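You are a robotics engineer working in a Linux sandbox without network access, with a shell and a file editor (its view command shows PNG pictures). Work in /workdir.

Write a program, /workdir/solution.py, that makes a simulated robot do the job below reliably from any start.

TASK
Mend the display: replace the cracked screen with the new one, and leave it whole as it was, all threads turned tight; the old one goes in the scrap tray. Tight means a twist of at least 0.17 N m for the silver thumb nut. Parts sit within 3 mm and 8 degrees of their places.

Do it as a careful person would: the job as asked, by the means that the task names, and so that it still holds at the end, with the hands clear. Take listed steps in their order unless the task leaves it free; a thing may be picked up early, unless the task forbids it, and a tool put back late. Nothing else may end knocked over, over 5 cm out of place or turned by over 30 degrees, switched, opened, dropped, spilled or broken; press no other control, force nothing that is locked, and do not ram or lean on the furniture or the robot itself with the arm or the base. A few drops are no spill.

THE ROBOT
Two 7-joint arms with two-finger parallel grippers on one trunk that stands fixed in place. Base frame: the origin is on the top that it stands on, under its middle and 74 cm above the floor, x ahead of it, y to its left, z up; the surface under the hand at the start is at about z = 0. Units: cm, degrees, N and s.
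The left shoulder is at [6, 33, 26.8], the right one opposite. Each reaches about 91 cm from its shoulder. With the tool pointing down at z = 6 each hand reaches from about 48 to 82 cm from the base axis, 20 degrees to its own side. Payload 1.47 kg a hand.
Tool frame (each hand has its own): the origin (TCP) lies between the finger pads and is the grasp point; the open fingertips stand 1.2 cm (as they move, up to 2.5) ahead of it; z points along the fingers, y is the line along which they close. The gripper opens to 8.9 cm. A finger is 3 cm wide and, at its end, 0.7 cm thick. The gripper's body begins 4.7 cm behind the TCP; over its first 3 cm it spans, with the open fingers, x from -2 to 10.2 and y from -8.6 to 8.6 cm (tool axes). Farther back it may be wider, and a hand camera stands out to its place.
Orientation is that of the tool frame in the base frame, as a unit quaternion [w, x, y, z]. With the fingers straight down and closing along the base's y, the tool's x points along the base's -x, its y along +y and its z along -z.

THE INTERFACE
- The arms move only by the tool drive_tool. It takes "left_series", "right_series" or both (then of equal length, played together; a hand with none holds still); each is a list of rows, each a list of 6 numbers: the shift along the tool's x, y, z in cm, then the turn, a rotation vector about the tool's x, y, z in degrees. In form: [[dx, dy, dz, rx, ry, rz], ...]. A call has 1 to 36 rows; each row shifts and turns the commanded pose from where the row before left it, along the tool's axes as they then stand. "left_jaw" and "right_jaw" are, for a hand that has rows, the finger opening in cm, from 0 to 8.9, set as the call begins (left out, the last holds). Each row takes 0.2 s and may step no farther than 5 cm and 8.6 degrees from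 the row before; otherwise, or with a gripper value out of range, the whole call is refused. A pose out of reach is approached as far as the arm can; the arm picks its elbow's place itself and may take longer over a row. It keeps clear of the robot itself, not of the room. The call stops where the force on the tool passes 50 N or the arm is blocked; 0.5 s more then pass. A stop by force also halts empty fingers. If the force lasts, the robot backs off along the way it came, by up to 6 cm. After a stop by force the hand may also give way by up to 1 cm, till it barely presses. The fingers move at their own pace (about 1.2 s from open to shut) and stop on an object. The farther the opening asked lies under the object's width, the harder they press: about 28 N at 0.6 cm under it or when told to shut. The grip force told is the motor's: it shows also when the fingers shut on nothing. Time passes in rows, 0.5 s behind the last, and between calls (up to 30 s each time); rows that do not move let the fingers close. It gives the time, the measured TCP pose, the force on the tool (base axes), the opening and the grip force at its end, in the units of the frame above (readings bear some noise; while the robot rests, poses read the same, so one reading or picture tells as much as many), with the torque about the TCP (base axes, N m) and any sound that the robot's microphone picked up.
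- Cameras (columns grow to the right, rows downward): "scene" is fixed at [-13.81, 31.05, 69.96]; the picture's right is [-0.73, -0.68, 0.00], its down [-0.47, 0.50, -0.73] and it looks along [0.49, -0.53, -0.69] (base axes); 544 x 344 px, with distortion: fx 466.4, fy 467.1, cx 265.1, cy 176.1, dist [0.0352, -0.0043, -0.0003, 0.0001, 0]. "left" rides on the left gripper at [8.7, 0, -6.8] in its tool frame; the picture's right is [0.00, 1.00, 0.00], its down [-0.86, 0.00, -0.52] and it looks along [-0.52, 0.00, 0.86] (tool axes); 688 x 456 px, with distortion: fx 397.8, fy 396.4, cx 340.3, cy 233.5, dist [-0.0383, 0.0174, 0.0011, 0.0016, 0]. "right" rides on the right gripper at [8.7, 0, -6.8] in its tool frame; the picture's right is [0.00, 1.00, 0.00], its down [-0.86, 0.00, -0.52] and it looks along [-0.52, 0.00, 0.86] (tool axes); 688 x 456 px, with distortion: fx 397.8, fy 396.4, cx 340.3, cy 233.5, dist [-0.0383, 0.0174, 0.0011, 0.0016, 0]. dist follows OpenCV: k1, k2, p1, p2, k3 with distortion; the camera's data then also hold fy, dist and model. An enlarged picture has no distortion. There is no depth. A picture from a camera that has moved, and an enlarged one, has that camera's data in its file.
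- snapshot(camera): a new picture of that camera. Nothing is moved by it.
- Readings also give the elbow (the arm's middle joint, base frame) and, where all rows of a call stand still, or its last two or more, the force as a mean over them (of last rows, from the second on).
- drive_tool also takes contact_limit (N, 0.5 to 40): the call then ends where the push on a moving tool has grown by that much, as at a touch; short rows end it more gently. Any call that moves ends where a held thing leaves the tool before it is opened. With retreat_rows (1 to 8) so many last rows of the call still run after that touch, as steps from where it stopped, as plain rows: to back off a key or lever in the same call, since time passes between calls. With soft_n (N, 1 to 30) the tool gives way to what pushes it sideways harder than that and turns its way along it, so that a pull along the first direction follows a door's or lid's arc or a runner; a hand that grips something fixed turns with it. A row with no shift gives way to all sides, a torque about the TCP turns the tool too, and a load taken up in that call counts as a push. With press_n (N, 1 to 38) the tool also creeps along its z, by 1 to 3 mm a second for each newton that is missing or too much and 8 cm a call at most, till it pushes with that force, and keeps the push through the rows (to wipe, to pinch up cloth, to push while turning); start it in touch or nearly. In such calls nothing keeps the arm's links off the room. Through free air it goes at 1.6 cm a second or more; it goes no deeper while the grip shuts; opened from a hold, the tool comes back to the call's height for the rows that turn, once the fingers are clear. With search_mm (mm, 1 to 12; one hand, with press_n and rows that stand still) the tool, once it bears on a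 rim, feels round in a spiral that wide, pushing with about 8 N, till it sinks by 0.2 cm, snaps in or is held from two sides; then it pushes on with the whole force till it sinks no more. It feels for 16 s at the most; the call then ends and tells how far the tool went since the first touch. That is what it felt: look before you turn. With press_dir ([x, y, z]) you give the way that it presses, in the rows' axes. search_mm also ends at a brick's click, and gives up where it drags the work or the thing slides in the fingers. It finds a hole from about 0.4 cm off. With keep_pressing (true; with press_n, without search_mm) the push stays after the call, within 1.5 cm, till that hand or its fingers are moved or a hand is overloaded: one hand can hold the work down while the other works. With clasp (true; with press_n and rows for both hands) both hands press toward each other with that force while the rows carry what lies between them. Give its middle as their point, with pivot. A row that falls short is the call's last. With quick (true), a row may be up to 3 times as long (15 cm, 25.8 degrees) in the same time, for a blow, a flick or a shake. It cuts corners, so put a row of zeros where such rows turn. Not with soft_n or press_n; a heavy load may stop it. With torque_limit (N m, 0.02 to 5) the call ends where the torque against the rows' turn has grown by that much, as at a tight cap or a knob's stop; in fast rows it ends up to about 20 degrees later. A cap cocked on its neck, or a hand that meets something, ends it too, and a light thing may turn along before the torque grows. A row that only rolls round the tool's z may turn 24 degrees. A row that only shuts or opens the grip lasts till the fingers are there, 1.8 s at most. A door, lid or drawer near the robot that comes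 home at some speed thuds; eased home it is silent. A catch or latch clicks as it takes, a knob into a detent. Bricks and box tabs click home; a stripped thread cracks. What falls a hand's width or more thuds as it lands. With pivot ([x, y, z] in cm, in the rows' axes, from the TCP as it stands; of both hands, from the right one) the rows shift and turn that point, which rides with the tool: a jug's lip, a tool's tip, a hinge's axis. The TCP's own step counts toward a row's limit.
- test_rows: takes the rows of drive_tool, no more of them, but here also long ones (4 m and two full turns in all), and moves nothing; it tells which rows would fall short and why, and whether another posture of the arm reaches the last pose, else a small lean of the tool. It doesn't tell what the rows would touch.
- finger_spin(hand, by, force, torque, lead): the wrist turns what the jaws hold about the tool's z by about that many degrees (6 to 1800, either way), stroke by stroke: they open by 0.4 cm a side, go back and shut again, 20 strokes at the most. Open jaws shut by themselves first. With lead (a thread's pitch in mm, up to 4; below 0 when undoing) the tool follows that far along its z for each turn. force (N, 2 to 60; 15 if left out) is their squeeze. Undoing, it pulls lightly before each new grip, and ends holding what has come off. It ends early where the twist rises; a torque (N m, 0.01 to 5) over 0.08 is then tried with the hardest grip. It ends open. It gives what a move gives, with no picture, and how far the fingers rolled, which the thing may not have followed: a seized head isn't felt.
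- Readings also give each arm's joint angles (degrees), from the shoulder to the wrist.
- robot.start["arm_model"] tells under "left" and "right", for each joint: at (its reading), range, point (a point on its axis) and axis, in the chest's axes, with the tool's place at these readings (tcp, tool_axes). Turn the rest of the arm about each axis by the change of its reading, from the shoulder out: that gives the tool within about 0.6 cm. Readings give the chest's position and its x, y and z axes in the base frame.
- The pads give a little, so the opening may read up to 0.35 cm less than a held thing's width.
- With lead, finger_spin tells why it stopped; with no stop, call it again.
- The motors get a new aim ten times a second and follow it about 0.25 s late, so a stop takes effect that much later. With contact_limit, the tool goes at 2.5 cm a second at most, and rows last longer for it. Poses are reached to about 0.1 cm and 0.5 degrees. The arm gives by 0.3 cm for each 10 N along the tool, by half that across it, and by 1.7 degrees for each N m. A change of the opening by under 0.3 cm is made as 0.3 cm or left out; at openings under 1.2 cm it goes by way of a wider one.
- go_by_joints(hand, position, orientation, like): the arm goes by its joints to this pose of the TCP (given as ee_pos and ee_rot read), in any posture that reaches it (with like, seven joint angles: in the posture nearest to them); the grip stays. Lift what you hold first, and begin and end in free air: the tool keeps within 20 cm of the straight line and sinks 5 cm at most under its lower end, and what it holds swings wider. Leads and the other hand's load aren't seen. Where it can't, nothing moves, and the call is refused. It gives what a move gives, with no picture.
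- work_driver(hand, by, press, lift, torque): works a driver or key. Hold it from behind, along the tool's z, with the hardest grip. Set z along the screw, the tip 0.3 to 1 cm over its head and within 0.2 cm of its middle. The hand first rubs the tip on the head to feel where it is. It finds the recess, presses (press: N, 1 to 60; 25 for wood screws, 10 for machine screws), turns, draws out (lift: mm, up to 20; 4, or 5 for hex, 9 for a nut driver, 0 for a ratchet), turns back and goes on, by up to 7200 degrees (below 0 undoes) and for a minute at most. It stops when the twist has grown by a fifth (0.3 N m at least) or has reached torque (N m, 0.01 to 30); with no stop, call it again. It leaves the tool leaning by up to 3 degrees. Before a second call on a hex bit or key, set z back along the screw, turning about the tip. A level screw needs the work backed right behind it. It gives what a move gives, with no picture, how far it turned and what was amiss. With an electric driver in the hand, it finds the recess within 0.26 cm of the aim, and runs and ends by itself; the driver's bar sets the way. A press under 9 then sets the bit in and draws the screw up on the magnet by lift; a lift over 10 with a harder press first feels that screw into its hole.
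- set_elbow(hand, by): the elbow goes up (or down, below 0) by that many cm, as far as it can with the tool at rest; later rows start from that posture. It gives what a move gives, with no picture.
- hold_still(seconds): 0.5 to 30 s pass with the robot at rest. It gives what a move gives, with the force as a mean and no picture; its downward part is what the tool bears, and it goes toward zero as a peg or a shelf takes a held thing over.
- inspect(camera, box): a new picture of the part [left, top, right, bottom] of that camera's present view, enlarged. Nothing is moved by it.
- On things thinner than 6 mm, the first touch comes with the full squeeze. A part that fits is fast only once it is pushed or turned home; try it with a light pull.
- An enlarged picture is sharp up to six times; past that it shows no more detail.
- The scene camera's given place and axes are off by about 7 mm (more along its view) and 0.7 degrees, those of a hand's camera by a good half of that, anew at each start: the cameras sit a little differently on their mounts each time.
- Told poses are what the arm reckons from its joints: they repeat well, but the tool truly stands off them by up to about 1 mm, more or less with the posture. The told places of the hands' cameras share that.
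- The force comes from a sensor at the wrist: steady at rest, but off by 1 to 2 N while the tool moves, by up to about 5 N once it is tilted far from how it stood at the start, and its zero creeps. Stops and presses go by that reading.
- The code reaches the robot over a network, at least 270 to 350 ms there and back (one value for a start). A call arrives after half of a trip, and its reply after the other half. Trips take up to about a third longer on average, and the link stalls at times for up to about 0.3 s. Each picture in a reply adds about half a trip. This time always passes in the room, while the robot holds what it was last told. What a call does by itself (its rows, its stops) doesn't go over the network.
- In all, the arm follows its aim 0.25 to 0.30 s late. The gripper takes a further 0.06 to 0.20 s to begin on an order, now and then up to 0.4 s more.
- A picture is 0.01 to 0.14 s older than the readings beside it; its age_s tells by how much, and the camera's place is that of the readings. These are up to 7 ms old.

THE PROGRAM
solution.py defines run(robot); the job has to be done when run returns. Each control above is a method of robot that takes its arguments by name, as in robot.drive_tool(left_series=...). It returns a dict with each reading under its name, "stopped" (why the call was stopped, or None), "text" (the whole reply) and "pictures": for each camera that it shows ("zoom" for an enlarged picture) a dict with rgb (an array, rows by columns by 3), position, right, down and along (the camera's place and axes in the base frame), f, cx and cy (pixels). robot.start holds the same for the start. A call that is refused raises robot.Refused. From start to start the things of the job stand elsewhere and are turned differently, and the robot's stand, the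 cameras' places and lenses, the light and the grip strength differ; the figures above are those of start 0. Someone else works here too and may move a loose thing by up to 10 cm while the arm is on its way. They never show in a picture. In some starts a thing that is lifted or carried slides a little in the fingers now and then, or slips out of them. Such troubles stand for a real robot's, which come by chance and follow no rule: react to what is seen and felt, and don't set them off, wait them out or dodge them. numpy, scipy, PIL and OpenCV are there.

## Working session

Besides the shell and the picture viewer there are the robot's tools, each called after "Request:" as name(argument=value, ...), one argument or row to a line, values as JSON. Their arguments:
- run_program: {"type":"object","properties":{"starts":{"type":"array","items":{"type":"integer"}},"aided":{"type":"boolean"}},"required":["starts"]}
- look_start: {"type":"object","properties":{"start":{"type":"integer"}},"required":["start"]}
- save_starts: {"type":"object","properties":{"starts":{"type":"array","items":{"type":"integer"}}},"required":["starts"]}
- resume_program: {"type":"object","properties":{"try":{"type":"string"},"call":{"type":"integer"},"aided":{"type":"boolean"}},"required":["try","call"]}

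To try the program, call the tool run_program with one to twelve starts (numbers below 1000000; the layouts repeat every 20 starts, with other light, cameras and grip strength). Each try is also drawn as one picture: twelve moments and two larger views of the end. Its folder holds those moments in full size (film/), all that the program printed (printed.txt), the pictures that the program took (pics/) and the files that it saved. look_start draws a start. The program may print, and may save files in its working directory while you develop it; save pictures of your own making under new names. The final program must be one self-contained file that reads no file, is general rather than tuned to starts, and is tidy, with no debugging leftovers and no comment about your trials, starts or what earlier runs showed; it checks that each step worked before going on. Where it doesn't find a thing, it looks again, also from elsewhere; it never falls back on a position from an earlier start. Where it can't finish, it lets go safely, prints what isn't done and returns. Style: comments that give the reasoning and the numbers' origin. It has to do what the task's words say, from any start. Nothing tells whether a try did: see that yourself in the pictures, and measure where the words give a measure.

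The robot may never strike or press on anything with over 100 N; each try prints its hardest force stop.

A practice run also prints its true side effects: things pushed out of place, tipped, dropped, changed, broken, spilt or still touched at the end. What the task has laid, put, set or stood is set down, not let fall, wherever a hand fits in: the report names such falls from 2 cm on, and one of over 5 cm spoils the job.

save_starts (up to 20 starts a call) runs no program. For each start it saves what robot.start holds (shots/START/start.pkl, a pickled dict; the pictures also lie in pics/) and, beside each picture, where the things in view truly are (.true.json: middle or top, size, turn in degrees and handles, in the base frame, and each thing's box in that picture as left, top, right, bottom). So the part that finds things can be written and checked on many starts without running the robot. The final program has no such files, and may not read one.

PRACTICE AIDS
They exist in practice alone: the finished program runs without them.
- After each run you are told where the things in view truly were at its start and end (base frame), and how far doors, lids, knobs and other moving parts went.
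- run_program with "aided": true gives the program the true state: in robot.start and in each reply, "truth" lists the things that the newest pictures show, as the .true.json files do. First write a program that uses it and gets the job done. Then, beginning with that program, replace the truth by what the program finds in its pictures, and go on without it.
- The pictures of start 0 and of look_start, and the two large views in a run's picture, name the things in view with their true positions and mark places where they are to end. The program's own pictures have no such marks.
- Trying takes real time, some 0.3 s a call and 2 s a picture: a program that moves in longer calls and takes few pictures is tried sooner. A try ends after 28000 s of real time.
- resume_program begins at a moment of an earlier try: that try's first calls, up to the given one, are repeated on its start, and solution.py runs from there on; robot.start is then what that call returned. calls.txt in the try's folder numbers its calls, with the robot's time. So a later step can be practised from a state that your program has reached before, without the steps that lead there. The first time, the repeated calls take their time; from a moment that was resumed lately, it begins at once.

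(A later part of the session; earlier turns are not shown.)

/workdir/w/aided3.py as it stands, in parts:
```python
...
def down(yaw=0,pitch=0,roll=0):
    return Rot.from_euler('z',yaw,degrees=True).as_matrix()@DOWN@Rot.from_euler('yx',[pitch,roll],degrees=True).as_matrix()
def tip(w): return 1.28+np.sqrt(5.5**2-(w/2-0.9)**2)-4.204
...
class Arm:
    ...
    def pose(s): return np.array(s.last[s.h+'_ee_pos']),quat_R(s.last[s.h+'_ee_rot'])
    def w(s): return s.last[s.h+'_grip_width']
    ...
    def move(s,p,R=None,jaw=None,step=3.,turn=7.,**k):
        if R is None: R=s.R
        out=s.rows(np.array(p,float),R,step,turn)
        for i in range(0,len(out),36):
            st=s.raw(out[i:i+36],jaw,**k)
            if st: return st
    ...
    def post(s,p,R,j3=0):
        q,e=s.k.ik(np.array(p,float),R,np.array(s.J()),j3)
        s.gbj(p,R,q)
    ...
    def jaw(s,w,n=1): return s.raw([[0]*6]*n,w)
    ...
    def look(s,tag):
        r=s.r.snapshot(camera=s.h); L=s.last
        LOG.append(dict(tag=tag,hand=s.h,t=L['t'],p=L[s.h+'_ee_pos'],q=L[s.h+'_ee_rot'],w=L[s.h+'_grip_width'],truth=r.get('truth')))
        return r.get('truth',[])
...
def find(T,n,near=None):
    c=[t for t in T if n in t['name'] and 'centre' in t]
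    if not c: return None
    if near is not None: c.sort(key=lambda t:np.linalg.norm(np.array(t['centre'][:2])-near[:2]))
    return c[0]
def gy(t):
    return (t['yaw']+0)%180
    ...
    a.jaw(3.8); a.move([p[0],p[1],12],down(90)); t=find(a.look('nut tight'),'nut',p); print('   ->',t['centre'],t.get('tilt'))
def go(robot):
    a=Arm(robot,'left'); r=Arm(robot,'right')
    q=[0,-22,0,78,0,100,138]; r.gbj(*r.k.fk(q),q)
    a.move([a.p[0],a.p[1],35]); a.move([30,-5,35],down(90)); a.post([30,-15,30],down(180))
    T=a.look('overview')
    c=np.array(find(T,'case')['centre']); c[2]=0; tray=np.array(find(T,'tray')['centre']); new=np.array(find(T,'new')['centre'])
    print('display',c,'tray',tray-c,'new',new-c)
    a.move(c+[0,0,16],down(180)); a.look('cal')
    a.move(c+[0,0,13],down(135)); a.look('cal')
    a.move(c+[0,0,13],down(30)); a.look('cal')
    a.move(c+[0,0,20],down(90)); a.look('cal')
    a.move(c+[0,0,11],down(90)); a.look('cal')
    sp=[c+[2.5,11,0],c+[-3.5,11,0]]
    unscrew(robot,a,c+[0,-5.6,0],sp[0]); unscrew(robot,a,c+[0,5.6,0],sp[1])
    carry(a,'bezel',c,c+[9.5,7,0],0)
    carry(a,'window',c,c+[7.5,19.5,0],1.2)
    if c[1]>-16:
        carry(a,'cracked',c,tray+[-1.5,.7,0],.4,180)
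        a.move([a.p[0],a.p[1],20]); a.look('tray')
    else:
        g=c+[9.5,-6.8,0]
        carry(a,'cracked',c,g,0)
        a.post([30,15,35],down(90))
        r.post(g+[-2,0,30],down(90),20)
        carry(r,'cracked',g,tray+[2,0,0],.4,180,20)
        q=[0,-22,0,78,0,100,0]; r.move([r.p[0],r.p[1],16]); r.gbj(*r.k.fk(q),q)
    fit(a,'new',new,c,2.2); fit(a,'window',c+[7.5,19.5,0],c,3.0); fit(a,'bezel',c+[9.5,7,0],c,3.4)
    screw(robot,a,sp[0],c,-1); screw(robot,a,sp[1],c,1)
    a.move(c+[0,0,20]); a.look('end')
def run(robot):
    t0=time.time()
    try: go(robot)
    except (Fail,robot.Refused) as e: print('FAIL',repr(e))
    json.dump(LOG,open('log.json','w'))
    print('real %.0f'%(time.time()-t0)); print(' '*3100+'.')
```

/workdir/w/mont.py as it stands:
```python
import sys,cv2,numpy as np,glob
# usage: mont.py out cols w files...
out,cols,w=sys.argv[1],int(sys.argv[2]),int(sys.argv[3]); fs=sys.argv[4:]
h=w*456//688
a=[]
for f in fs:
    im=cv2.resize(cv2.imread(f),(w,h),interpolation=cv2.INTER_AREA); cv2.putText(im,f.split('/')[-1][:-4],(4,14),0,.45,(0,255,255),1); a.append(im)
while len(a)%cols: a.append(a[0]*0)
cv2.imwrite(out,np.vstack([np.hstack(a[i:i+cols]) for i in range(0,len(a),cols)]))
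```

```bash
cd /workdir && python - <<'E'
s=open('w/aided3.py').read()
s=s[:s.rindex('def go(robot):')]
s+='''
def run(robot):
    a=Arm(robot,'left')
    a.move([a.p[0],a.p[1],35]); a.move([30,-5,35],down(90)); a.post([30,-5,30],down(90))
    c=np.array(find(a.look('o'),'new')['centre']); c0=c.copy()+[3,0,0]
    out=[]
    for i in range(16):
        a.move([c[0],c[1],9],jaw=6.7)
        t=find(a.look('o'),'new'); c=np.array(t['centre'])
        if t['tilt']>3: print('tilted'); break
        a.move([c[0],c[1],6],down(gy(t)))
        st=a.move([c[0],c[1],0.3+tip(5.2)],step=.3,contact_limit=4)
        if st: print('floor at',a.p[2]-tip(6.7)); a.move(a.p+[0,0,.35])
        a.jaw(4.15); z=a.p[2]
        def o():
            p,R=a.pose(); t=find(a.look('o'),'new'); return R.T@(np.array(t['centre'])-p),t['tilt']
        o0,_=o(); ev=[]
        for nm,p,step in (('lift',[c[0],c[1],z+4.5],.5),('carry',[c0[0]+(3 if i%2 else -3),c0[1],z+4.5],1)):
            a.move(p,down(90),step=step); o1,tl=o()
            if np.abs(o1-o0).max()>.17: ev.append((nm,(o1-o0).round(2),tl,a.w()))
            o0=o1
            if a.w()<4.8: break
        print(i,'t%.0f'%a.last['t'],'depth %.2f'%o0[2],ev)
        if a.w()>4.8:
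            a.move([a.p[0],a.p[1],1.6+o0[2]+.4],step=.7); o1,tl=o()
            if np.abs(o1-o0).max()>.17: print('  lower',o1-o0,tl)
            a.move([a.p[0],a.p[1],1.6+o1[2]-.1],step=.2,contact_limit=2)
        a.jaw(6.7); c=a.p.copy()
    print(' '*3100+'.')
'''
open('solution.py','w').write(s)
E
```

```text
(no output)
```

Request:
run_program(
  starts=[7,14,15,18,2],
  aided=true,
)

```text
start 7: the program ran to its end; ended at 316 s after 225 calls; force stops 0; side effects: none; picture: runs/019_start7/film.png
truly, at the start (base frame, cm): new screen middle [20.5, 5.5, 1.6], turned -87.0 degrees; clear cover window middle [23.0, -14.0, 3.2], turned -90.0 degrees; black front bezel middle [23.0, -14.0, 3.8], turned -90.0 degrees; silver thumb nut middle [23.0, -8.4, 4.9], turned -90.0 degrees; silver thumb nut middle [23.0, -19.6, 4.9], turned -90.0 degrees; cracked screen middle [23.0, -14.0, 2.6], turned -90.0 degrees; scrap tray top [26.5, -34.0, 0.4], turned -90.0 degrees; display leaflet middle [53.8, -12.3, 13.3], turned -81.0 degrees; scrap tray middle [26.5, -34.0, 1.1], turned -90.0 degrees; panel back case middle [23.0, -14.0, 2.9], turned -90.0 degrees; black stop cap middle [36.5, 22.5, 0.9], turned -90.0 degrees; yellow die spring middle [30.5, 22.5, 1.9], turned -90.0 degrees; pilot punch middle [23.9, 20.6, 1.8], turned -90.0 degrees
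truly, at the end (base frame, cm): new screen middle [26.5, 5.5, 1.6], turned -90.0 degrees; clear cover window middle [23.0, -14.0, 3.2], turned -90.0 degrees; black front bezel middle [23.0, -14.0, 3.8], turned -90.0 degrees; silver thumb nut middle [23.0, -8.4, 4.9], turned -90.0 degrees; silver thumb nut middle [23.0, -19.6, 4.9], turned -90.0 degrees; cracked screen middle [23.0, -14.0, 2.6], turned -90.0 degrees; scrap tray top [26.5, -34.0, 0.4], turned -90.0 degrees; pilot punch middle [23.9, 20.6, 1.8], turned -90.0 degrees; yellow die spring middle [30.5, 22.5, 1.9], turned -90.0 degrees; black stop cap middle [36.5, 22.5, 0.9], turned -90.0 degrees; panel back case middle [23.0, -14.0, 2.9], turned -90.0 degrees; yellow die spring middle [30.5, 29.0, 1.9], turned -90.0 degrees; black stop cap middle [36.5, 29.0, 0.9], turned -90.0 degrees; display leaflet middle [53.8, -12.3, 13.3], turned -81.0 degrees; scrap tray middle [26.5, -34.0, 1.1], turned -90.0 degrees
                                                                                                                                                                                                                                                                                                                                                                                                                                                                                                                                                                                                                                                                                                                                                                                                                                                                                                                                                                                                                                                                                                                                                                                                                                                                                                                                                                                                                                                                   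                                                                                                                                                                                                                                                                                                                                                                                                                                                                                                                                                                                                                                                                                                                                                                                                                                                                                                                                                                                                                                                                                                                               .

start 14: the program ran to its end; ended at 332 s after 239 calls; force stops 0; side effects: none; picture: runs/019_start14/film.png
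truly, at the start (base frame, cm): new screen middle [20.5, 5.5, 1.6], turned -87.0 degrees; clear cover window middle [23.0, -14.0, 3.2], turned -90.0 degrees; black front bezel middle [23.0, -14.0, 3.8], turned -90.0 degrees; silver thumb nut middle [23.0, -8.4, 4.9], turned -90.0 degrees; silver thumb nut middle [23.0, -19.6, 4.9], turned -90.0 degrees; cracked screen middle [23.0, -14.0, 2.6], turned -90.0 degrees; scrap tray top [26.5, -34.0, 0.4], turned -90.0 degrees; display leaflet middle [52.0, -9.6, 13.3], turned -82.0 degrees; scrap tray middle [26.5, -34.0, 1.1], turned -90.0 degrees; panel back case middle [23.0, -14.0, 2.9], turned -90.0 degrees; black stop cap middle [36.5, 22.5, 0.9], turned -90.0 degrees
truly, at the end (base frame, cm): new screen middle [26.5, 5.4, 1.6], turned -90.0 degrees; clear cover window middle [23.0, -14.0, 3.2], turned -90.0 degrees; black front bezel middle [23.0, -14.0, 3.8], turned -90.0 degrees; silver thumb nut middle [23.0, -8.4, 4.9], turned -90.0 degrees; silver thumb nut middle [23.0, -19.6, 4.9], turned -90.0 degrees; cracked screen middle [23.0, -14.0, 2.6], turned -90.0 degrees; scrap tray top [26.5, -34.0, 0.4], turned -90.0 degrees; panel back case middle [23.0, -14.0, 2.9], turned -90.0 degrees; scrap tray middle [26.5, -34.0, 1.1], turned -90.0 degrees; display leaflet middle [52.0, -9.6, 13.3], turned -82.0 degrees
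                                                                                                                                                                                                                                                                                                                                                                                                                                                                                                                                                                                                                                                                                                                                                                                                                                                                                                                                                                                                                                                                                                                                                                                                                                                                                                                                                                                                                                                                                                                                                                                                                                                                                                                                                                                                                                                                                                                                                                                                                                                                                                                                                                                                                                                                                                                                                                                                                                                                                                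                                                                                                  .

start 15: the program ran to its end; ended at 361 s after 241 calls; force stops 0; side effects: none; picture: runs/019_start15/film.png
truly, at the start (base frame, cm): new screen middle [25.5, 0.5, 1.6], turned -87.0 degrees; clear cover window middle [28.0, -19.0, 3.2], turned -90.0 degrees; black front bezel middle [28.0, -19.0, 3.8], turned -90.0 degrees; silver thumb nut middle [28.0, -13.4, 4.9], turned -90.0 degrees; silver thumb nut middle [28.0, -24.6, 4.9], turned -90.0 degrees; cracked screen middle [28.0, -19.0, 2.6], turned -90.0 degrees; scrap tray top [31.5, -39.0, 0.4], turned -90.0 degrees; display leaflet middle [54.3, -7.0, 13.3], turned -91.0 degrees; black stop cap middle [41.5, 17.5, 0.9], turned -90.0 degrees; yellow die spring middle [35.5, 17.5, 1.9], turned -90.0 degrees; scrap tray middle [31.5, -39.0, 1.1], turned -90.0 degrees; pilot punch middle [28.9, 15.6, 1.8], turned -90.0 degrees; panel back case middle [28.0, -19.0, 2.9], turned -90.0 degrees; yellow die spring middle [35.5, 24.0, 1.9], turned -90.0 degrees; square punch middle [28.9, 19.6, 1.8], turned -90.0 degrees; steel dowel middle [23.9, 17.6, 2.0], turned -90.0 degrees
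truly, at the end (base frame, cm): new screen middle [31.5, 0.5, 1.6], turned -90.0 degrees; clear cover window middle [28.0, -19.0, 3.2], turned -90.0 degrees; black front bezel middle [28.0, -19.0, 3.8], turned -90.0 degrees; silver thumb nut middle [28.0, -13.4, 4.9], turned -90.0 degrees; silver thumb nut middle [28.0, -24.6, 4.9], turned -90.0 degrees; cracked screen middle [28.0, -19.0, 2.6], turned -90.0 degrees; scrap tray top [31.5, -39.0, 0.4], turned -90.0 degrees; pilot punch middle [28.9, 15.6, 1.8], turned -90.0 degrees; yellow die spring middle [35.5, 17.5, 1.9], turned -90.0 degrees; steel dowel middle [23.9, 17.6, 2.0], turned -90.0 degrees; square punch middle [28.9, 19.6, 1.8], turned -90.0 degrees; black stop cap middle [41.5, 17.5, 0.9], turned -90.0 degrees; panel back case middle [28.0, -19.0, 2.9], turned -90.0 degrees; steel dowel middle [23.9, 22.4, 2.0], turned -90.0 degrees; display leaflet middle [54.3, -7.0, 13.3], turned -91.0 degrees; window punch middle [28.9, 24.2, 1.8], turned -90.0 degrees
                                                                                                                                                                                                                                                                                                                                                                                                                                                                                                                                                                                                                                                                                                                                                                                                                                                                                                                                                                                                                                                                                                                                                                                                                                                                                                                                                                                                              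                                                                                                                                                                                                                                                                                                                                                                                                                                                                                                                                                                                                                                                                                                                                                                                                                                                                                                                                                                                                                                                                                                                                                                                    .

start 18: the program ran to its end; ended at 338 s after 242 calls; force stops 0; side effects: none; picture: runs/019_start18/film.png
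truly, at the start (base frame, cm): new screen middle [20.5, 5.5, 1.6], turned -87.0 degrees; clear cover window middle [23.0, -14.0, 3.2], turned -90.0 degrees; black front bezel middle [23.0, -14.0, 3.8], turned -90.0 degrees; silver thumb nut middle [23.0, -8.4, 4.9], turned -90.0 degrees; silver thumb nut middle [23.0, -19.6, 4.9], turned -90.0 degrees; cracked screen middle [23.0, -14.0, 2.6], turned -90.0 degrees; scrap tray top [26.5, -34.0, 0.4], turned -90.0 degrees; display leaflet middle [50.1, -3.9, 13.3], turned -89.0 degrees; scrap tray middle [26.5, -34.0, 1.1], turned -90.0 degrees; panel back case middle [23.0, -14.0, 2.9], turned -90.0 degrees; black stop cap middle [36.5, 22.5, 0.9], turned -90.0 degrees; yellow die spring middle [30.5, 22.5, 1.9], turned -90.0 degrees
truly, at the end (base frame, cm): new screen middle [26.5, 5.5, 1.6], turned -90.0 degrees; clear cover window middle [23.0, -14.0, 3.2], turned -90.0 degrees; black front bezel middle [23.0, -14.0, 3.8], turned -90.0 degrees; silver thumb nut middle [23.0, -8.4, 4.9], turned -90.0 degrees; silver thumb nut middle [23.0, -19.6, 4.9], turned -90.0 degrees; cracked screen middle [23.0, -14.0, 2.6], turned -90.0 degrees; scrap tray top [26.5, -34.0, 0.4], turned -90.0 degrees; panel back case middle [23.0, -14.0, 2.9], turned -90.0 degrees; display leaflet middle [50.1, -3.9, 13.3], turned -89.0 degrees; scrap tray middle [26.5, -34.0, 1.1], turned -90.0 degrees
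                                                                                                                                                                                                                                                                                                                                                                                                                                                                                                                                                                                                                                                                                                                                                                                                                                                                                                                                                                                                                                                                                                                                                                                                                                                                                                                                                                                                                                                                                                                                                                                                                                                                                                                                                                                                                                                                                                                                                                                                                                                                                                                                                                                                                                                                                                                                                                                                                                                                                                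                                                                                                  .

start 2: the program ran to its end; ended at 348 s after 240 calls; force stops 0; side effects: none; picture: runs/019_start2/film.png
truly, at the start (base frame, cm): new screen middle [25.5, 0.5, 1.6], turned -87.0 degrees; clear cover window middle [28.0, -19.0, 3.2], turned -90.0 degrees; black front bezel middle [28.0, -19.0, 3.8], turned -90.0 degrees; silver thumb nut middle [28.0, -13.4, 4.9], turned -90.0 degrees; silver thumb nut middle [28.0, -24.6, 4.9], turned -90.0 degrees; cracked screen middle [28.0, -19.0, 2.6], turned -90.0 degrees; scrap tray top [31.5, -39.0, 0.4], turned -90.0 degrees; display leaflet middle [56.4, -24.3, 13.3], turned -87.0 degrees; scrap tray middle [31.5, -39.0, 1.1], turned -90.0 degrees; black stop cap middle [41.5, 17.5, 0.9], turned -90.0 degrees; panel back case middle [28.0, -19.0, 2.9], turned -90.0 degrees; yellow die spring middle [35.5, 17.5, 1.9], turned -90.0 degrees; pilot punch middle [28.9, 15.6, 1.8], turned -90.0 degrees; black stop cap middle [41.5, 24.0, 0.9], turned -90.0 degrees
truly, at the end (base frame, cm): new screen middle [31.4, 0.5, 1.6], turned -90.0 degrees; clear cover window middle [28.0, -19.0, 3.2], turned -90.0 degrees; black front bezel middle [28.0, -19.0, 3.8], turned -90.0 degrees; silver thumb nut middle [28.0, -13.4, 4.9], turned -90.0 degrees; silver thumb nut middle [28.0, -24.6, 4.9], turned -90.0 degrees; cracked screen middle [28.0, -19.0, 2.6], turned -90.0 degrees; scrap tray top [31.5, -39.0, 0.4], turned -90.0 degrees; pilot punch middle [28.9, 15.6, 1.8], turned -90.0 degrees; yellow die spring middle [35.5, 17.5, 1.9], turned -90.0 degrees; black stop cap middle [41.5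, 17.5, 0.9], turned -90.0 degrees; panel back case middle [28.0, -19.0, 2.9], turned -90.0 degrees; yellow die spring middle [35.5, 24.0, 1.9], turned -90.0 degrees; scrap tray middle [31.5, -39.0, 1.1], turned -90.0 degrees; display leaflet middle [56.4, -24.3, 13.3], turned -87.0 degrees
                                                                                                                                                                                                                                                                                                                                                                                                                                                                                                                                                                                                                                                                                                                                                                                                                                                                                                                                                                                                                                                                                                                                                                                                                                                                                                                                                                                                                                                                                                                                                                                                                                                                                                                                                                                                                                                                                                                                                                                                                                                                                                                                                                                            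                                                                                                                                                                                                                                                                                                                                                                                                      .
```

```bash
cd /workdir && for d in runs/019_*; do echo $d; grep -v -e '\[\]$' -e '^ *\.$' $d/printed.txt | sed 's/  */ /g; s/array//g' | cut -c1-170 | head -30; done
```

```text
runs/019_start14
 !! t143 ['stopped in row 9 (left hand): the held thing left the tool; the commanded pose is now the measured one'] [26.47 5.43 7.18] 4.16
6 t144 depth 5.56 [('lift', ([0.11, 0.01, 4.52]), 0, 4.16)]
 lower [ 0.01 -0.04 0.42] 0
runs/019_start15
6 t155 depth 1.65 [('carry', ([-0.02, -0.07, 0.62]), 1, 5.21)]
7 t177 depth 0.97 [('lift', ([ 0.02, 0.01, -0.17]), 0, 5.17)]
13 t308 depth 1.32 [('carry', ([0.03, 0.03, 0.31]), 0, 5.21)]
runs/019_start18
6 t144 depth 1.41 [('lift', ([ 0.01, -0.01, 0.34]), 0, 5.22)]
14 t310 depth 1.72 [('lift', ([-0.07, 0.01, 0.78]), 0, 5.22)]
runs/019_start2
runs/019_start7
 lower [0.15 0.11 0.47] 0
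 !! t140 ['stopped in row 9 (left hand): the held thing left the tool; the commanded pose is now the measured one'] [26.45 5.52 6.77] 4.14
6 t141 depth 5.15 [('lift', ([-0.12, -0.05, 4.13]), 0, 4.14)]
 !! t196 ['stopped in row 9 (left hand): the held thing left the tool; the commanded pose is now the measured one'] [20.55 5.37 7.12] 4.14
9 t197 depth 5.51 [('lift', ([-0.14, 0.19, 4.48]), 0, 4.14)]
 !! t209 ['stopped in row 6 (left hand): the held thing left the tool; the commanded pose is now the measured one'] [20.34 5.52 5.16] 4.14
10 t210 depth 3.54 [('lift', ([ 0. , -0.02, 2.52]), 0, 4.14)]
11 t226 depth 1.39 [('lift', ([0.01, 0.01, 0.35]), 0, 5.22)]
```

```bash
cd /workdir && cat > w/data.py <<'E'
import json,glob,cv2,numpy as np,os
def load(d):
    L=json.load(open(d+'/log.json')); fs=sorted(f for f in glob.glob(d+'/pics/*.png') if not f.split('/')[-1].startswith('000'))
    assert len(L)==len(fs),(d,len(L),len(fs))
    for l,f in zip(L,fs): l['file']=f
    return L
def pic(l):
    j=json.load(open(l['file'][:-4]+'.json')); j['rgb']=cv2.imread(l['file'])[:,:,::-1].copy(); return j
RUNS=sorted(glob.glob('/workdir/runs/01[567]_*'))
E
python - <<'E'
import sys; sys.path.insert(0,'/workdir/w')
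from data import *
L=load(RUNS[0]); print([l['tag'] for l in L]); print({k:v for k,v in pic(L[0]).items() if k!='rgb'}); print(L[0]['truth'][0])
import subprocess
subprocess.run(['python','/workdir/w/mont.py','/workdir/w/a.png','5','380']+[load(d)[0]['file'] for d in RUNS[:20]])
E
```

```text
['overview', 'cal', 'cal', 'cal', 'cal', 'cal', 'nut on stud', 'nut off', 'nut over', 'nut put', 'nut on stud', 'nut off', 'nut over', 'nut put', 'bezel high', 'bezel low', 'bezel gripped', 'bezel lifted', 'bezel over', 'bezel put', 'window high', 'window low', 'window gripped', 'window lifted', 'window over', 'window put', 'cracked high', 'cracked low', 'cracked gripped', 'cracked lifted', 'cracked over', 'cracked put', 'tray', 'case before new', 'new high', 'new low', 'new gripped', 'new lifted', 'new over studs', 'new seated', 'case before window', 'window high', 'window low', 'window gripped', 'window lifted', 'window over studs', 'window seated', 'case before bezel', 'bezel high', 'bezel low', 'bezel gripped', 'bezel lifted', 'bezel over studs', 'bezel seated', 'case before nut', 'nut high', 'nut low', 'nut gripped', 'nut lifted', 'nut over stud', 'nut set', 'nut released', 'nut tight', 'case before nut', 'nut high', 'nut low', 'nut gripped', 'nut lifted', 'nut over stud', 'nut set', 'nut released', 'nut tight', 'end']
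{'position': [38.58, -15.05, 36.88], 'right': [0.0008, -1.0, -0.0011], 'down': [-0.8553, -0.0012, 0.5181], 'along': [-0.5181, 0.0005, -0.8553], 'f': 397.8, 'cx': 340.3, 'cy': 233.5, 'fy': 396.4, 'dist': [-0.0383, 0.0174, 0.0011, 0.0016, 0], 'model': 'radial', 'age_s': 0.04}
{'name': 'new screen', 'centre': [25.5, 5.5, 1.6], 'size': [12.8, 5.2, 0.8], 'yaw': -87.0, 'tilt': 0, 'foot_top_z': [1.2, 2.0]}
```

View /workdir/w/a.png

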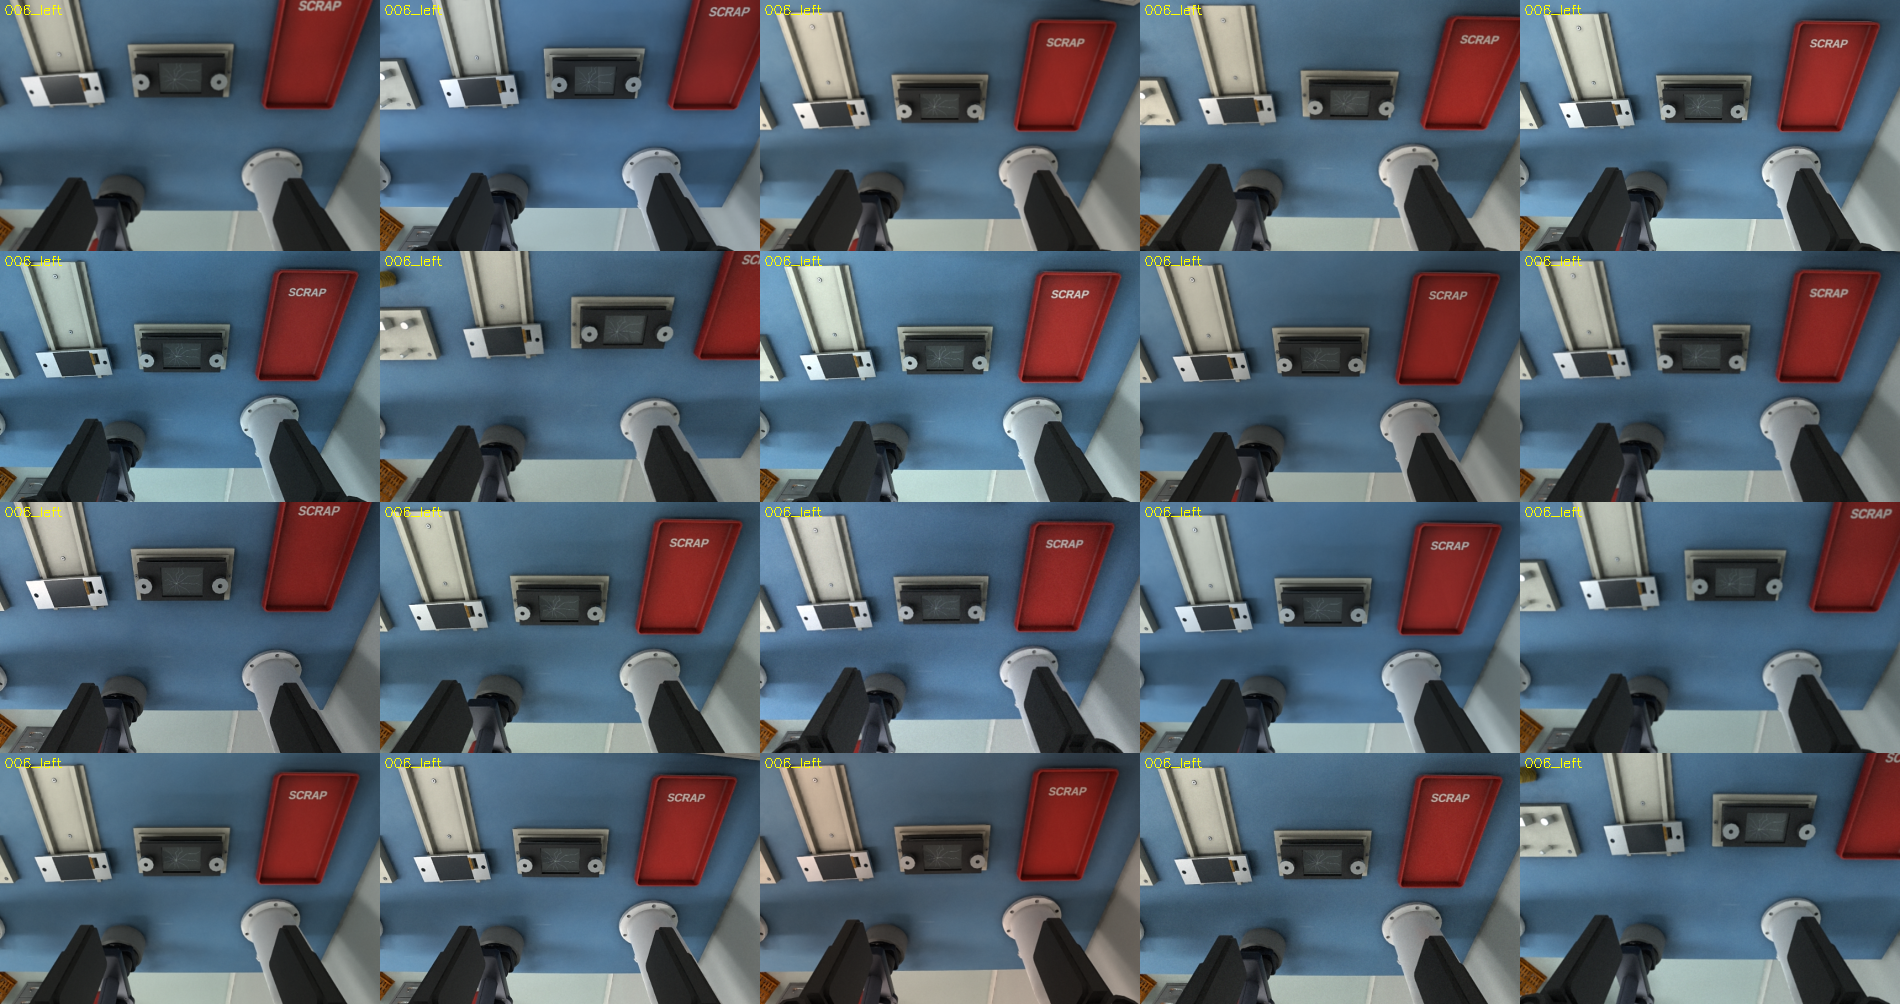

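```bash
cd /workdir && cat > w/p1_core.py <<'E'
import re

import cv2
import numpy as np
from scipy.optimize import least_squares
from scipy.spatial.transform import Rotation

UP = np.array([0.0, 0.0, 1.0])


# ---------------------------------------------------------------- poses

def frame(pose):
    """Axes (as columns) of one or many poses [x, y, z, yaw, pitch, roll]."""
    pose = np.asarray(pose)
    angles = np.radians(np.moveaxis(pose[..., 3:], -1, 0))
    (ca, cb, cc), (sa, sb, sc) = np.cos(angles), np.sin(angles)
    cells = [ca * cb, ca * sb * sc - sa * cc, ca * sb * cc + sa * sc,
             sa * cb, sa * sb * sc + ca * cc, sa * sb * cc - ca * sc,
             -sb, cb * sc, cb * cc]
    return np.stack(cells, -1).reshape(pose.shape[:-1] + (3, 3))


def pose_of(place, axes):
    return np.r_[place, Rotation.from_matrix(axes).as_euler("ZYX", degrees=True)]


def flat(x, y, z, yaw):
    return np.array([x, y, z, yaw, 0.0, 0.0])


def shifted(pose, by):
    """The pose changed by [along, across, up, yaw, pitch, roll]; by may hold many changes."""
    by = np.asarray(by, float)
    if by.shape[-1] < 6:
        by = np.r_[by, np.zeros(6 - len(by))]
    c, s = np.cos(np.radians(pose[3])), np.sin(np.radians(pose[3]))
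    out = pose + by
    out[..., 0] = pose[0] + c * by[..., 0] - s * by[..., 1]
    out[..., 1] = pose[1] + s * by[..., 0] + c * by[..., 1]
    return out


def to_base(pose, points):
    return np.asarray(points, float) @ frame(pose).T + pose[:3]


def to_own(pose, points):
    return (np.asarray(points, float) - pose[:3]) @ frame(pose)


def tilt(pose):
    return np.degrees(np.arccos(np.clip(frame(pose)[2, 2], -1, 1)))


def wrap(angle, period=360.0):
    return (angle + period / 2) % period - period / 2


def apart(a, b):
    return float(np.hypot(a[0] - b[0], a[1] - b[1]))


def fingertip(opening):
    """How far the fingertips stand ahead of the TCP. The fingers swing on 5.5 cm links:
    1.28 cm when open, 2.6 cm when shut, as felt against the table."""
    return np.sqrt(5.5 ** 2 - (opening / 2 - 0.9) ** 2) - 2.92


# ---------------------------------------------------------------- shapes

TABLE, DARK, LIGHT, WARM = range(4)


class Shape:
    """A thing as the camera knows it: points on its edges and patches of its colours.
    Its origin is the middle of its underside and its x runs along its length."""

    def __init__(self, length, width, height):
        self.size = np.array([length, width, height])
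        self.edges = np.zeros((0, 7))     # x, y, z, outward x, outward y, wall, shade
        self.patches = np.zeros((0, 4))   # x, y, z, colour class

    def _add(self, xy, outward, z, wall, shade):
        rest = np.tile([wall, shade], (len(xy), 1))
        self.edges = np.vstack([self.edges, np.c_[xy, np.full(len(xy), z), outward, rest]])
        return self

    def box(self, x0, x1, y0, y1, z, wall=0.0, shade=0, hollow=False, sides="xXyY", step=0.3):
        """A rectangle at height z. A wall of that depth hangs from it, whose foot becomes the
        outline when it faces the camera. Shade is 1 where the outward side is the brighter."""
        for side in sides:
            lo, hi = (y0, y1) if side in "xX" else (x0, x1)
            run = np.linspace(lo, hi, max(4, int((hi - lo) / step) + 2))[1:-1]
            at = np.full(len(run), {"x": x0, "X": x1, "y": y0, "Y": y1}[side])
            sign = (1 if side.isupper() else -1) * (-1 if hollow else 1)
            xy, outward = (np.c_[at, run], [sign, 0]) if side in "xX" else (np.c_[run, at], [0, sign])
            self._add(xy, np.tile(outward, (len(run), 1)), z, wall, shade)
        return self

    def ring(self, x, radius, z, wall=0.0, shade=0, count=12):
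        turn = np.arange(count) * 2 * np.pi / count
        outward = np.c_[np.cos(turn), np.sin(turn)]
        return self._add(outward * radius + [x, 0], outward, z, wall, shade)

    def paint(self, colour, xs, ys, z):
        self.patches = np.vstack([self.patches, [(x, y, z, colour) for x in xs for y in ys]])
        return self

    def outline(self, eye, pick=slice(None)):
        """Edge points and their outward directions as seen from eye (own axes, one or many)."""
        edges = self.edges[pick]
        outward = np.c_[edges[:, 3:5], np.zeros(len(edges))]
        facing = eye @ outward.T > (edges[:, :3] * outward).sum(1)
        return edges[:, :3] - (facing * edges[:, 5])[..., None] * UP, outward


# ---------------------------------------------------------------- pictures

class View:
    """One picture of a hand camera, undistorted, with the fingers masked out."""

    BINS = 8

    def __init__(self, picture, tcp, tool, opening, lens):
        self.lens = lens
        self.focal = np.array([picture["f"], picture.get("fy", picture["f"])])
        self.centre = np.array([picture["cx"], picture["cy"]])
        matrix = np.array([[self.focal[0], 0, self.centre[0]], [0, self.focal[1], self.centre[1]], [0, 0, 1]])
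        dist = np.array(picture.get("dist", np.zeros(5)), float)
        rgb = np.asarray(picture["rgb"], np.float32)
        self.rgb = cv2.undistort(rgb, matrix, dist)
        self.told_place = np.array(picture["position"], float)
        told_axes = np.array([picture["right"], picture["down"], picture["along"]]).T
        self.told_axes = Rotation.from_matrix(told_axes).as_matrix()
        clear = (cv2.undistort(np.ones(rgb.shape[:2], np.float32), matrix, dist) > 0.99).astype(np.uint8)
        tip = fingertip(opening)
        for side in (-1, 1):
            # A finger is 3 cm wide and 0.7 cm thick at its end and thickens toward its links.
            corners = [(x, side * (opening / 2 + y), z) for x in (-1.55, 1.55)
                       for y, z in ((0, tip), (0.8, tip), (0, -4.5), (3.2, -4.5), (1.5, tip - 2.5))]
            pixels = self.project(tcp + np.array(corners) @ tool.T)
            cv2.fillConvexPoly(clear, cv2.convexHull(np.int32(np.round(pixels))), 0)
        self.clear = cv2.erode(clear, np.ones((5, 5), np.uint8), borderValue=0)
        self.smooth = cv2.GaussianBlur(self.rgb, (0, 0), 0.8)
        self._maps = {}

    def camera(self, error=None):
        """True place and axes: the told ones, corrected by the mount's error."""
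        error = self.lens.error if error is None else error
        turn = Rotation.from_rotvec(np.radians(error[3:])).as_matrix()
        return self.told_place + self.told_axes @ error[:3], self.told_axes @ turn

    def project(self, points, error=None):
        place, axes = self.camera(error)
        seen = (points - place) @ axes
        return seen[..., :2] / np.maximum(seen[..., 2:], 0.5) * self.focal + self.centre

    @staticmethod
    def sample(image, pixels):
        pixels = np.asarray(pixels, np.float32)
        grid = pixels if pixels.ndim == 3 else pixels[None]
        found = cv2.remap(image, grid, None, cv2.INTER_LINEAR)
        return found if pixels.ndim == 3 else found[0]

    def colours(self):
        """Per pixel, how much it looks like bare table, black, pale metal or plastic, and red or orange."""
        tone, level = tone_and_level(cv2.GaussianBlur(self.rgb, (0, 0), 1.5))
        off = np.linalg.norm(tone - self.lens.table_tone, axis=-1) / np.linalg.norm(self.lens.table_tone)
        table = np.clip((0.6 - off) / 0.3, 0, 1)
        warm = np.clip((tone[..., 0] - 0.15) / 0.25, 0, 1)
        dark = np.clip((1.05 - level / self.lens.table_level) / 0.35, 0, 1)
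        rest = (1 - table) * (1 - warm)
        return np.float32([table, rest * dark, rest * (1 - dark), warm])

    def edge_strength(self):
        """Per direction, a soft 0..1 measure of an edge; 4 grey levels a pixel count half,
        which is well over the grain and under the clear window's faint outline."""
        soft = cv2.GaussianBlur(self.rgb, (0, 0), 1.2)
        gx, gy = (cv2.Sobel(soft, cv2.CV_32F, *d, scale=1 / 8) for d in ((1, 0), (0, 1)))
        xx, yy, xy = (gx * gx).sum(-1), (gy * gy).sum(-1), (gx * gy).sum(-1)
        power = np.hypot(xx - yy, 2 * xy)
        angle = np.arctan2(2 * xy, xx - yy) / 2
        ridge = power >= 0.55 * cv2.dilate(power, np.ones((3, 3), np.uint8))
        strength = power / (power + 4.0 ** 2) * ridge * self.clear
        return np.float32([strength * np.clip(1.6 - np.abs(wrap(angle - k * np.pi / self.BINS, np.pi))
                                              * self.BINS / np.pi, 0, 1) for k in range(self.BINS)])

    def maps(self, reach):
        """Edge and colour maps that forgive a miss of about reach pixels, stacked for lookups."""
        reach = int(np.clip(round(reach), 1, 24))
        if not self._maps:
            self._maps[0] = self.edge_strength(), self.colours()
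        if reach not in self._maps:
            edges, colours = self._maps[0]
            disc = cv2.getStructuringElement(cv2.MORPH_ELLIPSE, (reach // 2 * 2 + 1,) * 2)
            layers = [cv2.GaussianBlur(cv2.dilate(e, disc), (0, 0), 0.3 + reach / 3) for e in edges]
            layers += [cv2.GaussianBlur(c, (0, 0), reach / 2) for c in colours]
            # What is hidden or out of the picture speaks neither for nor against a pose.
            self._maps = {0: self._maps[0], reach: np.where(self.clear, np.float32(layers), np.float32(0.35))}
        return self._maps[reach]

    def score(self, shape, poses, slack):
        """How well each of many poses matches, when edges may be missed by about slack cm."""
        place, axes = self.camera()
        maps = self.maps(slack * self.focal[0] / np.linalg.norm(np.median(poses[:, :3], 0) - place))
        rows, columns = maps.shape[1:]
        pick = np.linspace(0, len(shape.edges) - 1, min(len(shape.edges), 72)).astype(int)

        def look_up(seen, layer):
            depth = np.maximum(seen[..., 2], 0.5)
            u = np.clip(seen[..., 0] / depth * self.focal[0] + self.centre[0] + 0.5, 0, columns - 1)
            v = np.clip(seen[..., 1] / depth * self.focal[1] + self.centre[1] + 0.5, 0, rows - 1)
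            return maps[layer, v.astype(np.int32), u.astype(np.int32)].mean(1)

        scores = []
        for batch in np.array_split(poses, len(poses) // 2000 + 1):
            own = frame(batch)
            turn = np.float32(own.transpose(0, 2, 1) @ axes)
            origin = np.float32((batch[:, :3] - place) @ axes)[:, None]
            points, outward = shape.outline(((place - batch[:, :3])[:, None] @ own)[:, 0], pick)
            seen = np.float32(points) @ turn + origin
            run = np.float32(np.cross(UP, outward)) @ turn
            du, dv = (run[..., k] * seen[..., 2] - seen[..., k] * run[..., 2] for k in (0, 1))
            layer = np.rint(np.arctan2(du, -dv) * (self.BINS / np.pi)).astype(np.int32) % self.BINS
            score = look_up(seen, layer)
            if len(shape.patches):
                seen = np.float32(shape.patches[:, :3]) @ turn + origin
                score = 0.6 * score + 0.4 * look_up(seen, self.BINS + shape.patches[:, 3].astype(int))
            scores.append(score)
        return np.concatenate(scores)

    def match(self, shape, pose, reach, error=None):
        """Seeks each edge point of the shape across its edge, up to reach pixels off. Gives the
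        visible points (own axes), where they were seen, the directions sought in and a weight."""
        points, outward = shape.outline(to_own(pose, self.camera(error)[0]))
        at, ahead, beside = (self.project(to_base(pose, points + d), error)
                             for d in (0, 0.01 * np.cross(UP, outward), 0.01 * outward))
        run = (ahead - at) / np.maximum(np.linalg.norm(ahead - at, axis=1, keepdims=True), 1e-9)
        across = np.c_[-run[:, 1], run[:, 0]]
        across *= np.where(((beside - at) * across).sum(1, keepdims=True) < 0, -1, 1)
        steps = np.arange(-reach - 1.0, reach + 1.1, 0.5)
        line = at[:, None] + steps[:, None] * across[:, None]
        profile = sum(self.sample(self.smooth, line + k * run[:, None]) for k in (-1.5, 0, 1.5)) / 3
        slope = profile[:, 2:] - profile[:, :-2]
        shade = shape.edges[:, 6:7]
        strength = np.linalg.norm(slope, axis=2) * (shade * slope.sum(2) >= 0)
        before, peak, after = strength[:, :-2], strength[:, 1:-1], strength[:, 2:]
        offsets = steps[2:-2]
        is_peak = (peak >= before) & (peak > after) & (peak > 2.5)
        best = np.argmax(is_peak * np.sqrt(peak) * np.exp(-(offsets / reach) ** 2), 1)
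        before, peak, after, is_peak = (a[np.arange(len(best)), best] for a in (before, peak, after, is_peak))
        offset = offsets[best] + 0.25 * (before - after) / np.minimum(before - 2 * peak + after, -1e-6)
        visible = self.sample(self.clear, at) > 0
        weight = is_peak * peak / (peak + 4.0)
        return points[visible], (at + offset[:, None] * across)[visible], across[visible], weight[visible]


def tone_and_level(rgb):
    """Hue and saturation as two numbers that shade hardly changes, and the grey level."""
    level = rgb.mean(-1)
    tone = np.stack([rgb[..., 0] - rgb[..., 2], rgb[..., 1] - (rgb[..., 0] + rgb[..., 2]) / 2], -1)
    return tone / (level[..., None] + 20), level


class Lens:
    """What is learnt about one hand camera: its mount's error and how the table looks in it."""

    def __init__(self):
        self.error = np.zeros(6)
        self.table_tone = None
        self.table_level = None

    def learn_table(self, view):
        """The table fills most of a picture from above, so its colour is the commonest."""
        tone, level = tone_and_level(view.smooth[view.clear > 0][::7])
        counts, xs, ys = np.histogram2d(tone[:, 0], tone[:, 1], 40, [[-1.5, 1.5]] * 2)
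        counts[18:22, 18:22] = 0    # greys: the leaflet, the floor and the robot
        i, j = np.unravel_index(np.argmax(cv2.blur(counts, (3, 3))), counts.shape)
        near = np.linalg.norm(tone - [xs[i:i + 2].mean(), ys[j:j + 2].mean()], axis=1) < 0.15
        self.table_tone, self.table_level = np.median(tone[near], 0), np.median(level[near])


# ---------------------------------------------------------------- finding things

def search(views, shape, guess, spread, allowed=None):
    """The best matching pose within guess +- spread: random poses, then ever finer rounds
    about the best of them. allowed tells which of many poses can be."""
    rng = np.random.default_rng(0)
    spread = np.array(spread, float)
    length, width, _ = shape.size
    # The change of each number that moves the outline by about 1 cm.
    unit = np.array([1, 1, 1.5, np.degrees(2 / length), np.degrees(3 / length), np.degrees(3 / width)])
    slack = float(np.clip((spread / unit).max() / 3, 0.1, 0.5))
    count = int(np.clip(3 * np.prod(1 + 2 * spread / unit / slack), 1500, 500000))
    changes = rng.uniform(-1, 1, (count, 6)) * spread
    while True:
        poses = shifted(guess, changes)
        if allowed is not None:
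            keep = allowed(poses)
            poses, changes = poses[keep], changes[keep]
        if not len(poses):
            return None
        order = np.argsort(-sum(view.score(shape, poses, slack) for view in views))
        if slack < 0.07:
            return poses[order[0]]
        best = changes[order[:int(np.clip(len(order) / 40, 40, 2500))]]
        noise = rng.normal(size=(16, len(best), 6)) * unit * slack * 0.45
        noise[0] = 0
        changes = np.clip(best + noise, -spread, spread).reshape(-1, 6)
        slack *= 0.6


def refine(views, things, lens=None):
    """Fits things, each (shape, pose, spread), to the edges in the views to a fraction of a
    pixel; with lens, that camera's mount too. Gives the poses and the share of each outline seen."""
    spreads = np.array([spread for _, _, spread in things] + [[0.4] * 6 if lens else [0] * 6], float)
    free = spreads > 0

    def unpack(x):
        changes = np.zeros(spreads.shape)
        changes[free] = x
        poses = [shifted(thing[1], change) for thing, change in zip(things, changes)]
        return poses, lens.error + changes[-1] if lens else None

    def misses(x, pairs):
        poses, error = unpack(x)
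        return [((view.project(to_base(poses[k], points), error) - seen) * across).sum(1)
                for view, k, (points, seen, across, _) in pairs]

    x = np.zeros(free.sum())
    for reach in (14, 10, 7, 5, 3, 2, 2) if lens else (4, 3, 2, 2):
        poses, error = unpack(x)
        pairs = [(view, k, view.match(thing[0], poses[k], reach, error))
                 for view in views for k, thing in enumerate(things)]
        weight = np.concatenate([found[3] for _, _, found in pairs])
        for _ in range(3):
            miss = np.concatenate(misses(x, pairs))
            slopes = np.array([(np.concatenate(misses(x + 1e-3 * e, pairs)) - miss) / 1e-3 for e in np.eye(len(x))])
            trust = weight / (1 + (miss / (0.35 * reach)) ** 2) ** 2
            prior = np.diag(spreads[free] ** -2.0)
            x -= np.linalg.solve((slopes * trust) @ slopes.T + prior, (slopes * trust) @ miss + prior @ x)
    shares = np.zeros((len(things), 2))
    for (_, k, found), miss in zip(pairs, misses(x, pairs)):
        shares[k] += ((found[3] > 0) & (np.abs(miss) < 1.2)).sum(), max(len(miss), 0.35 * len(things[k][0].edges))
    poses, error = unpack(x)
    if lens:
        lens.error = error
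    return poses, shares[:, 0] / shares[:, 1]


def locate(views, shape, guess, spread, allowed=None):
    """Pose of a thing near guess, and the share of its outline that was seen there."""
    pose = search(views, shape, guess, spread, allowed)
    if pose is None:
        return guess, 0.0
    poses, shares = refine(views, [(shape, pose, spread)])
    return poses[0], shares[0]
E
cat > w/p2_shapes.py <<'E'


# ---------------------------------------------------------------- the things
# Sizes in cm, measured on the parts themselves.

STUD = 5.6
def bezel_shape():
    shape = Shape(13.2, 6.0, 0.8).box(-6.6, 6.6, -3, 3, 0.8, wall=0.8, shade=1)
    shape.box(-3.3, 3.3, -2.3, 2.3, 0.8, wall=0.8, shade=1, hollow=True)
    return shape.paint(DARK, (-6, -5, -4, 4, 5, 6), (-2.3, -1, 1, 2.3), 0.8)

def display_shape():
    shape = Shape(16.6, 9.0, 5.7).box(-8.3, 8.3, -4.5, 4.5, 0.6, wall=0.6, shade=-1, step=0.5)
    for x in (-STUD, STUD):
        shape.ring(x, 1.18, 5.7, count=24)
        shape.paint(LIGHT, (x - 0.6, x + 0.6), (-0.5, 0.5), 5.7)
    shape.box(-3.3, 3.3, -2.3, 2.3, 4.2)
    shape.paint(DARK, (-6, -4, 4, 6), (-2.3, 2.3), 4.2)
    shape.paint(TABLE, (-10, 10), (-3, 3), 0).paint(TABLE, (-5, 5), (-7, 7), 0)
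    return shape
BEZEL, DISPLAY = bezel_shape(), display_shape()
E
cat > w/dev.py <<'E'
import sys,time; sys.path.insert(0,'/workdir/w')
from data import *
exec(open('/workdir/w/p1_core.py').read()); exec(open('/workdir/w/p2_shapes.py').read())
np.set_printoptions(precision=2,suppress=True,linewidth=200)
def mkview(l,lens):
    q=l['q']; return View(pic(l),np.array(l['p']),Rotation.from_quat(q[1:]+q[:1]).as_matrix(),l['w'],lens)
def truth(l,name,near=None):
    c=[t for t in l['truth'] if name in t['name'] and 'centre' in t]
    if near is not None: c.sort(key=lambda t:apart(t['centre'],near))
    if not c: return None
    t=c[0]; h={'nut':1.5,'window':.4,'case':4.6}.get(name,.8)
    return np.array([*t['centre'][:2],t['centre'][2]-h/2,t['yaw']+180,t.get('tilt',0),0])
def draw(view,things,scale=1,crop=None):
    im=np.ascontiguousarray(view.rgb[:,:,::-1].clip(0,255).astype(np.uint8))
    im=cv2.resize(im,None,fx=scale,fy=scale,interpolation=cv2.INTER_CUBIC)
    cs,_=cv2.findContours(view.clear.copy(),cv2.RETR_LIST,cv2.CHAIN_APPROX_SIMPLE)
    cv2.drawContours(im,[np.int32(c*scale) for c in cs],-1,(255,0,255),1)
    for shape,pose in things:
        pts,seen,across,w=view.match(shape,pose,2); at=view.project(to_base(pose,pts))
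        ok=(w>0)&(np.abs(((at-seen)*across).sum(1))<1.2)
        for p,o in zip(at,ok): cv2.circle(im,tuple(np.int32(np.round(((p+.5)*scale-.5)*16))),16,(0,255,0) if o else (0,0,255),-1,cv2.LINE_AA,4)
    if crop: im=im[crop[1]*scale:crop[3]*scale,crop[0]*scale:crop[2]*scale]
    return im
def sheet(ims,cols,name='a',w=None):
    if w: ims=[cv2.resize(i,(w,w*i.shape[0]//i.shape[1]),interpolation=cv2.INTER_AREA) for i in ims]
    ims=list(ims)
    while len(ims)%cols: ims.append(ims[0]*0)
    cv2.imwrite('/workdir/w/%s.png'%name,np.vstack([np.hstack(ims[i:i+cols]) for i in range(0,len(ims),cols)]))
def rect(view,pose,z,hx,hy,s=60):
    xs=np.arange(-hx*s,hx*s+1)/s; ys=-np.arange(-hy*s,hy*s+1)/s
    g=np.stack([*np.meshgrid(xs,ys),np.full((len(ys),len(xs)),z)],-1)
    im=np.ascontiguousarray(view.sample(view.rgb,view.project(to_base(pose,g)))[:,:,::-1].clip(0,255).astype(np.uint8))
    for x in range(-int(hx),int(hx)+1):
        for y in range(-int(hy),int(hy)+1):
            cv2.drawMarker(im,(int((x+hx)*s),int((hy-y)*s)),(0,255,255) if x and y else (0,0,255),cv2.MARKER_CROSS,5,1)
    return im
E
cat > w/t1.py <<'E'
from dev import *
for d in RUNS[:6]:
    L=load(d); lens=Lens(); v=mkview(L[0],lens); lens.learn_table(v); t=time.time()
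    p,q=locate([v],DISPLAY,flat(27,-15,0,90),[28,15,0,90,0,0]); t1=time.time()-t
    vs=[mkview(l,lens) for l in L[1:6]]
    ps,sh=refine(vs,[(DISPLAY,p,[.5,.5,0,2,0,0])],lens)
    print(d[-10:],lens.table_tone,lens.table_level,p,'%.2f'%q,'%.1fs'%t1,'|',ps[0],sh,lens.error)
sheet([draw(x,[(DISPLAY,ps[0])]) for x in [v]+vs],3)
E
cd w && python t1.py
```

```text
015_start0 [-0.44  0.03] 91.79718 [ 27.66 -13.74   0.    90.21   0.     0.  ] 0.53 4.4s | [ 27.96 -14.04   0.    90.14   0.     0.  ] [0.5] [ 0.04 -0.14  0.45  0.5   0.29  0.17]
015_start2 [-0.53  0.01] 103.46278 [ 27.27 -19.25   0.    89.88   0.     0.  ] 0.42 3.2s | [ 27.34 -19.52   0.    89.97   0.     0.  ] [0.3] [-0.12 -0.1   0.25  0.75  0.4   0.27]
016_start1 [-0.39  0.03] 94.88176 [ 23.05 -13.8    0.    89.84   0.     0.  ] 0.47 3.6s | [ 22.96 -14.16   0.    89.77   0.     0.  ] [0.55] [ 0.2   0.01 -0.53 -0.    0.27  0.15]
16_start10 [-0.4   0.03] 97.80829 [ 23.69 -18.61   0.    89.52   0.     0.  ] 0.61 3.2s | [ 23.61 -18.74   0.    89.53   0.     0.  ] [0.35] [ 0.01 -0.04 -0.5  -0.25 -0.04 -0.01]
016_start3 [-0.47  0.03] 106.348015 [ 23.18 -14.41   0.    89.72   0.     0.  ] 0.44 4.0s | [ 23.08 -14.17   0.    89.72   0.     0.  ] [0.51] [-0.1   0.04 -0.9   0.16  0.11  0.08]
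016_start4 [-0.56  0.04] 97.50393 [ 23.27 -14.1    0.    89.82   0.     0.  ] 0.47 4.5s | [ 23.   -13.96   0.    89.65   0.     0.  ] [0.53] [-0.22  0.09 -0.65 -0.1   0.39  0.26]
```

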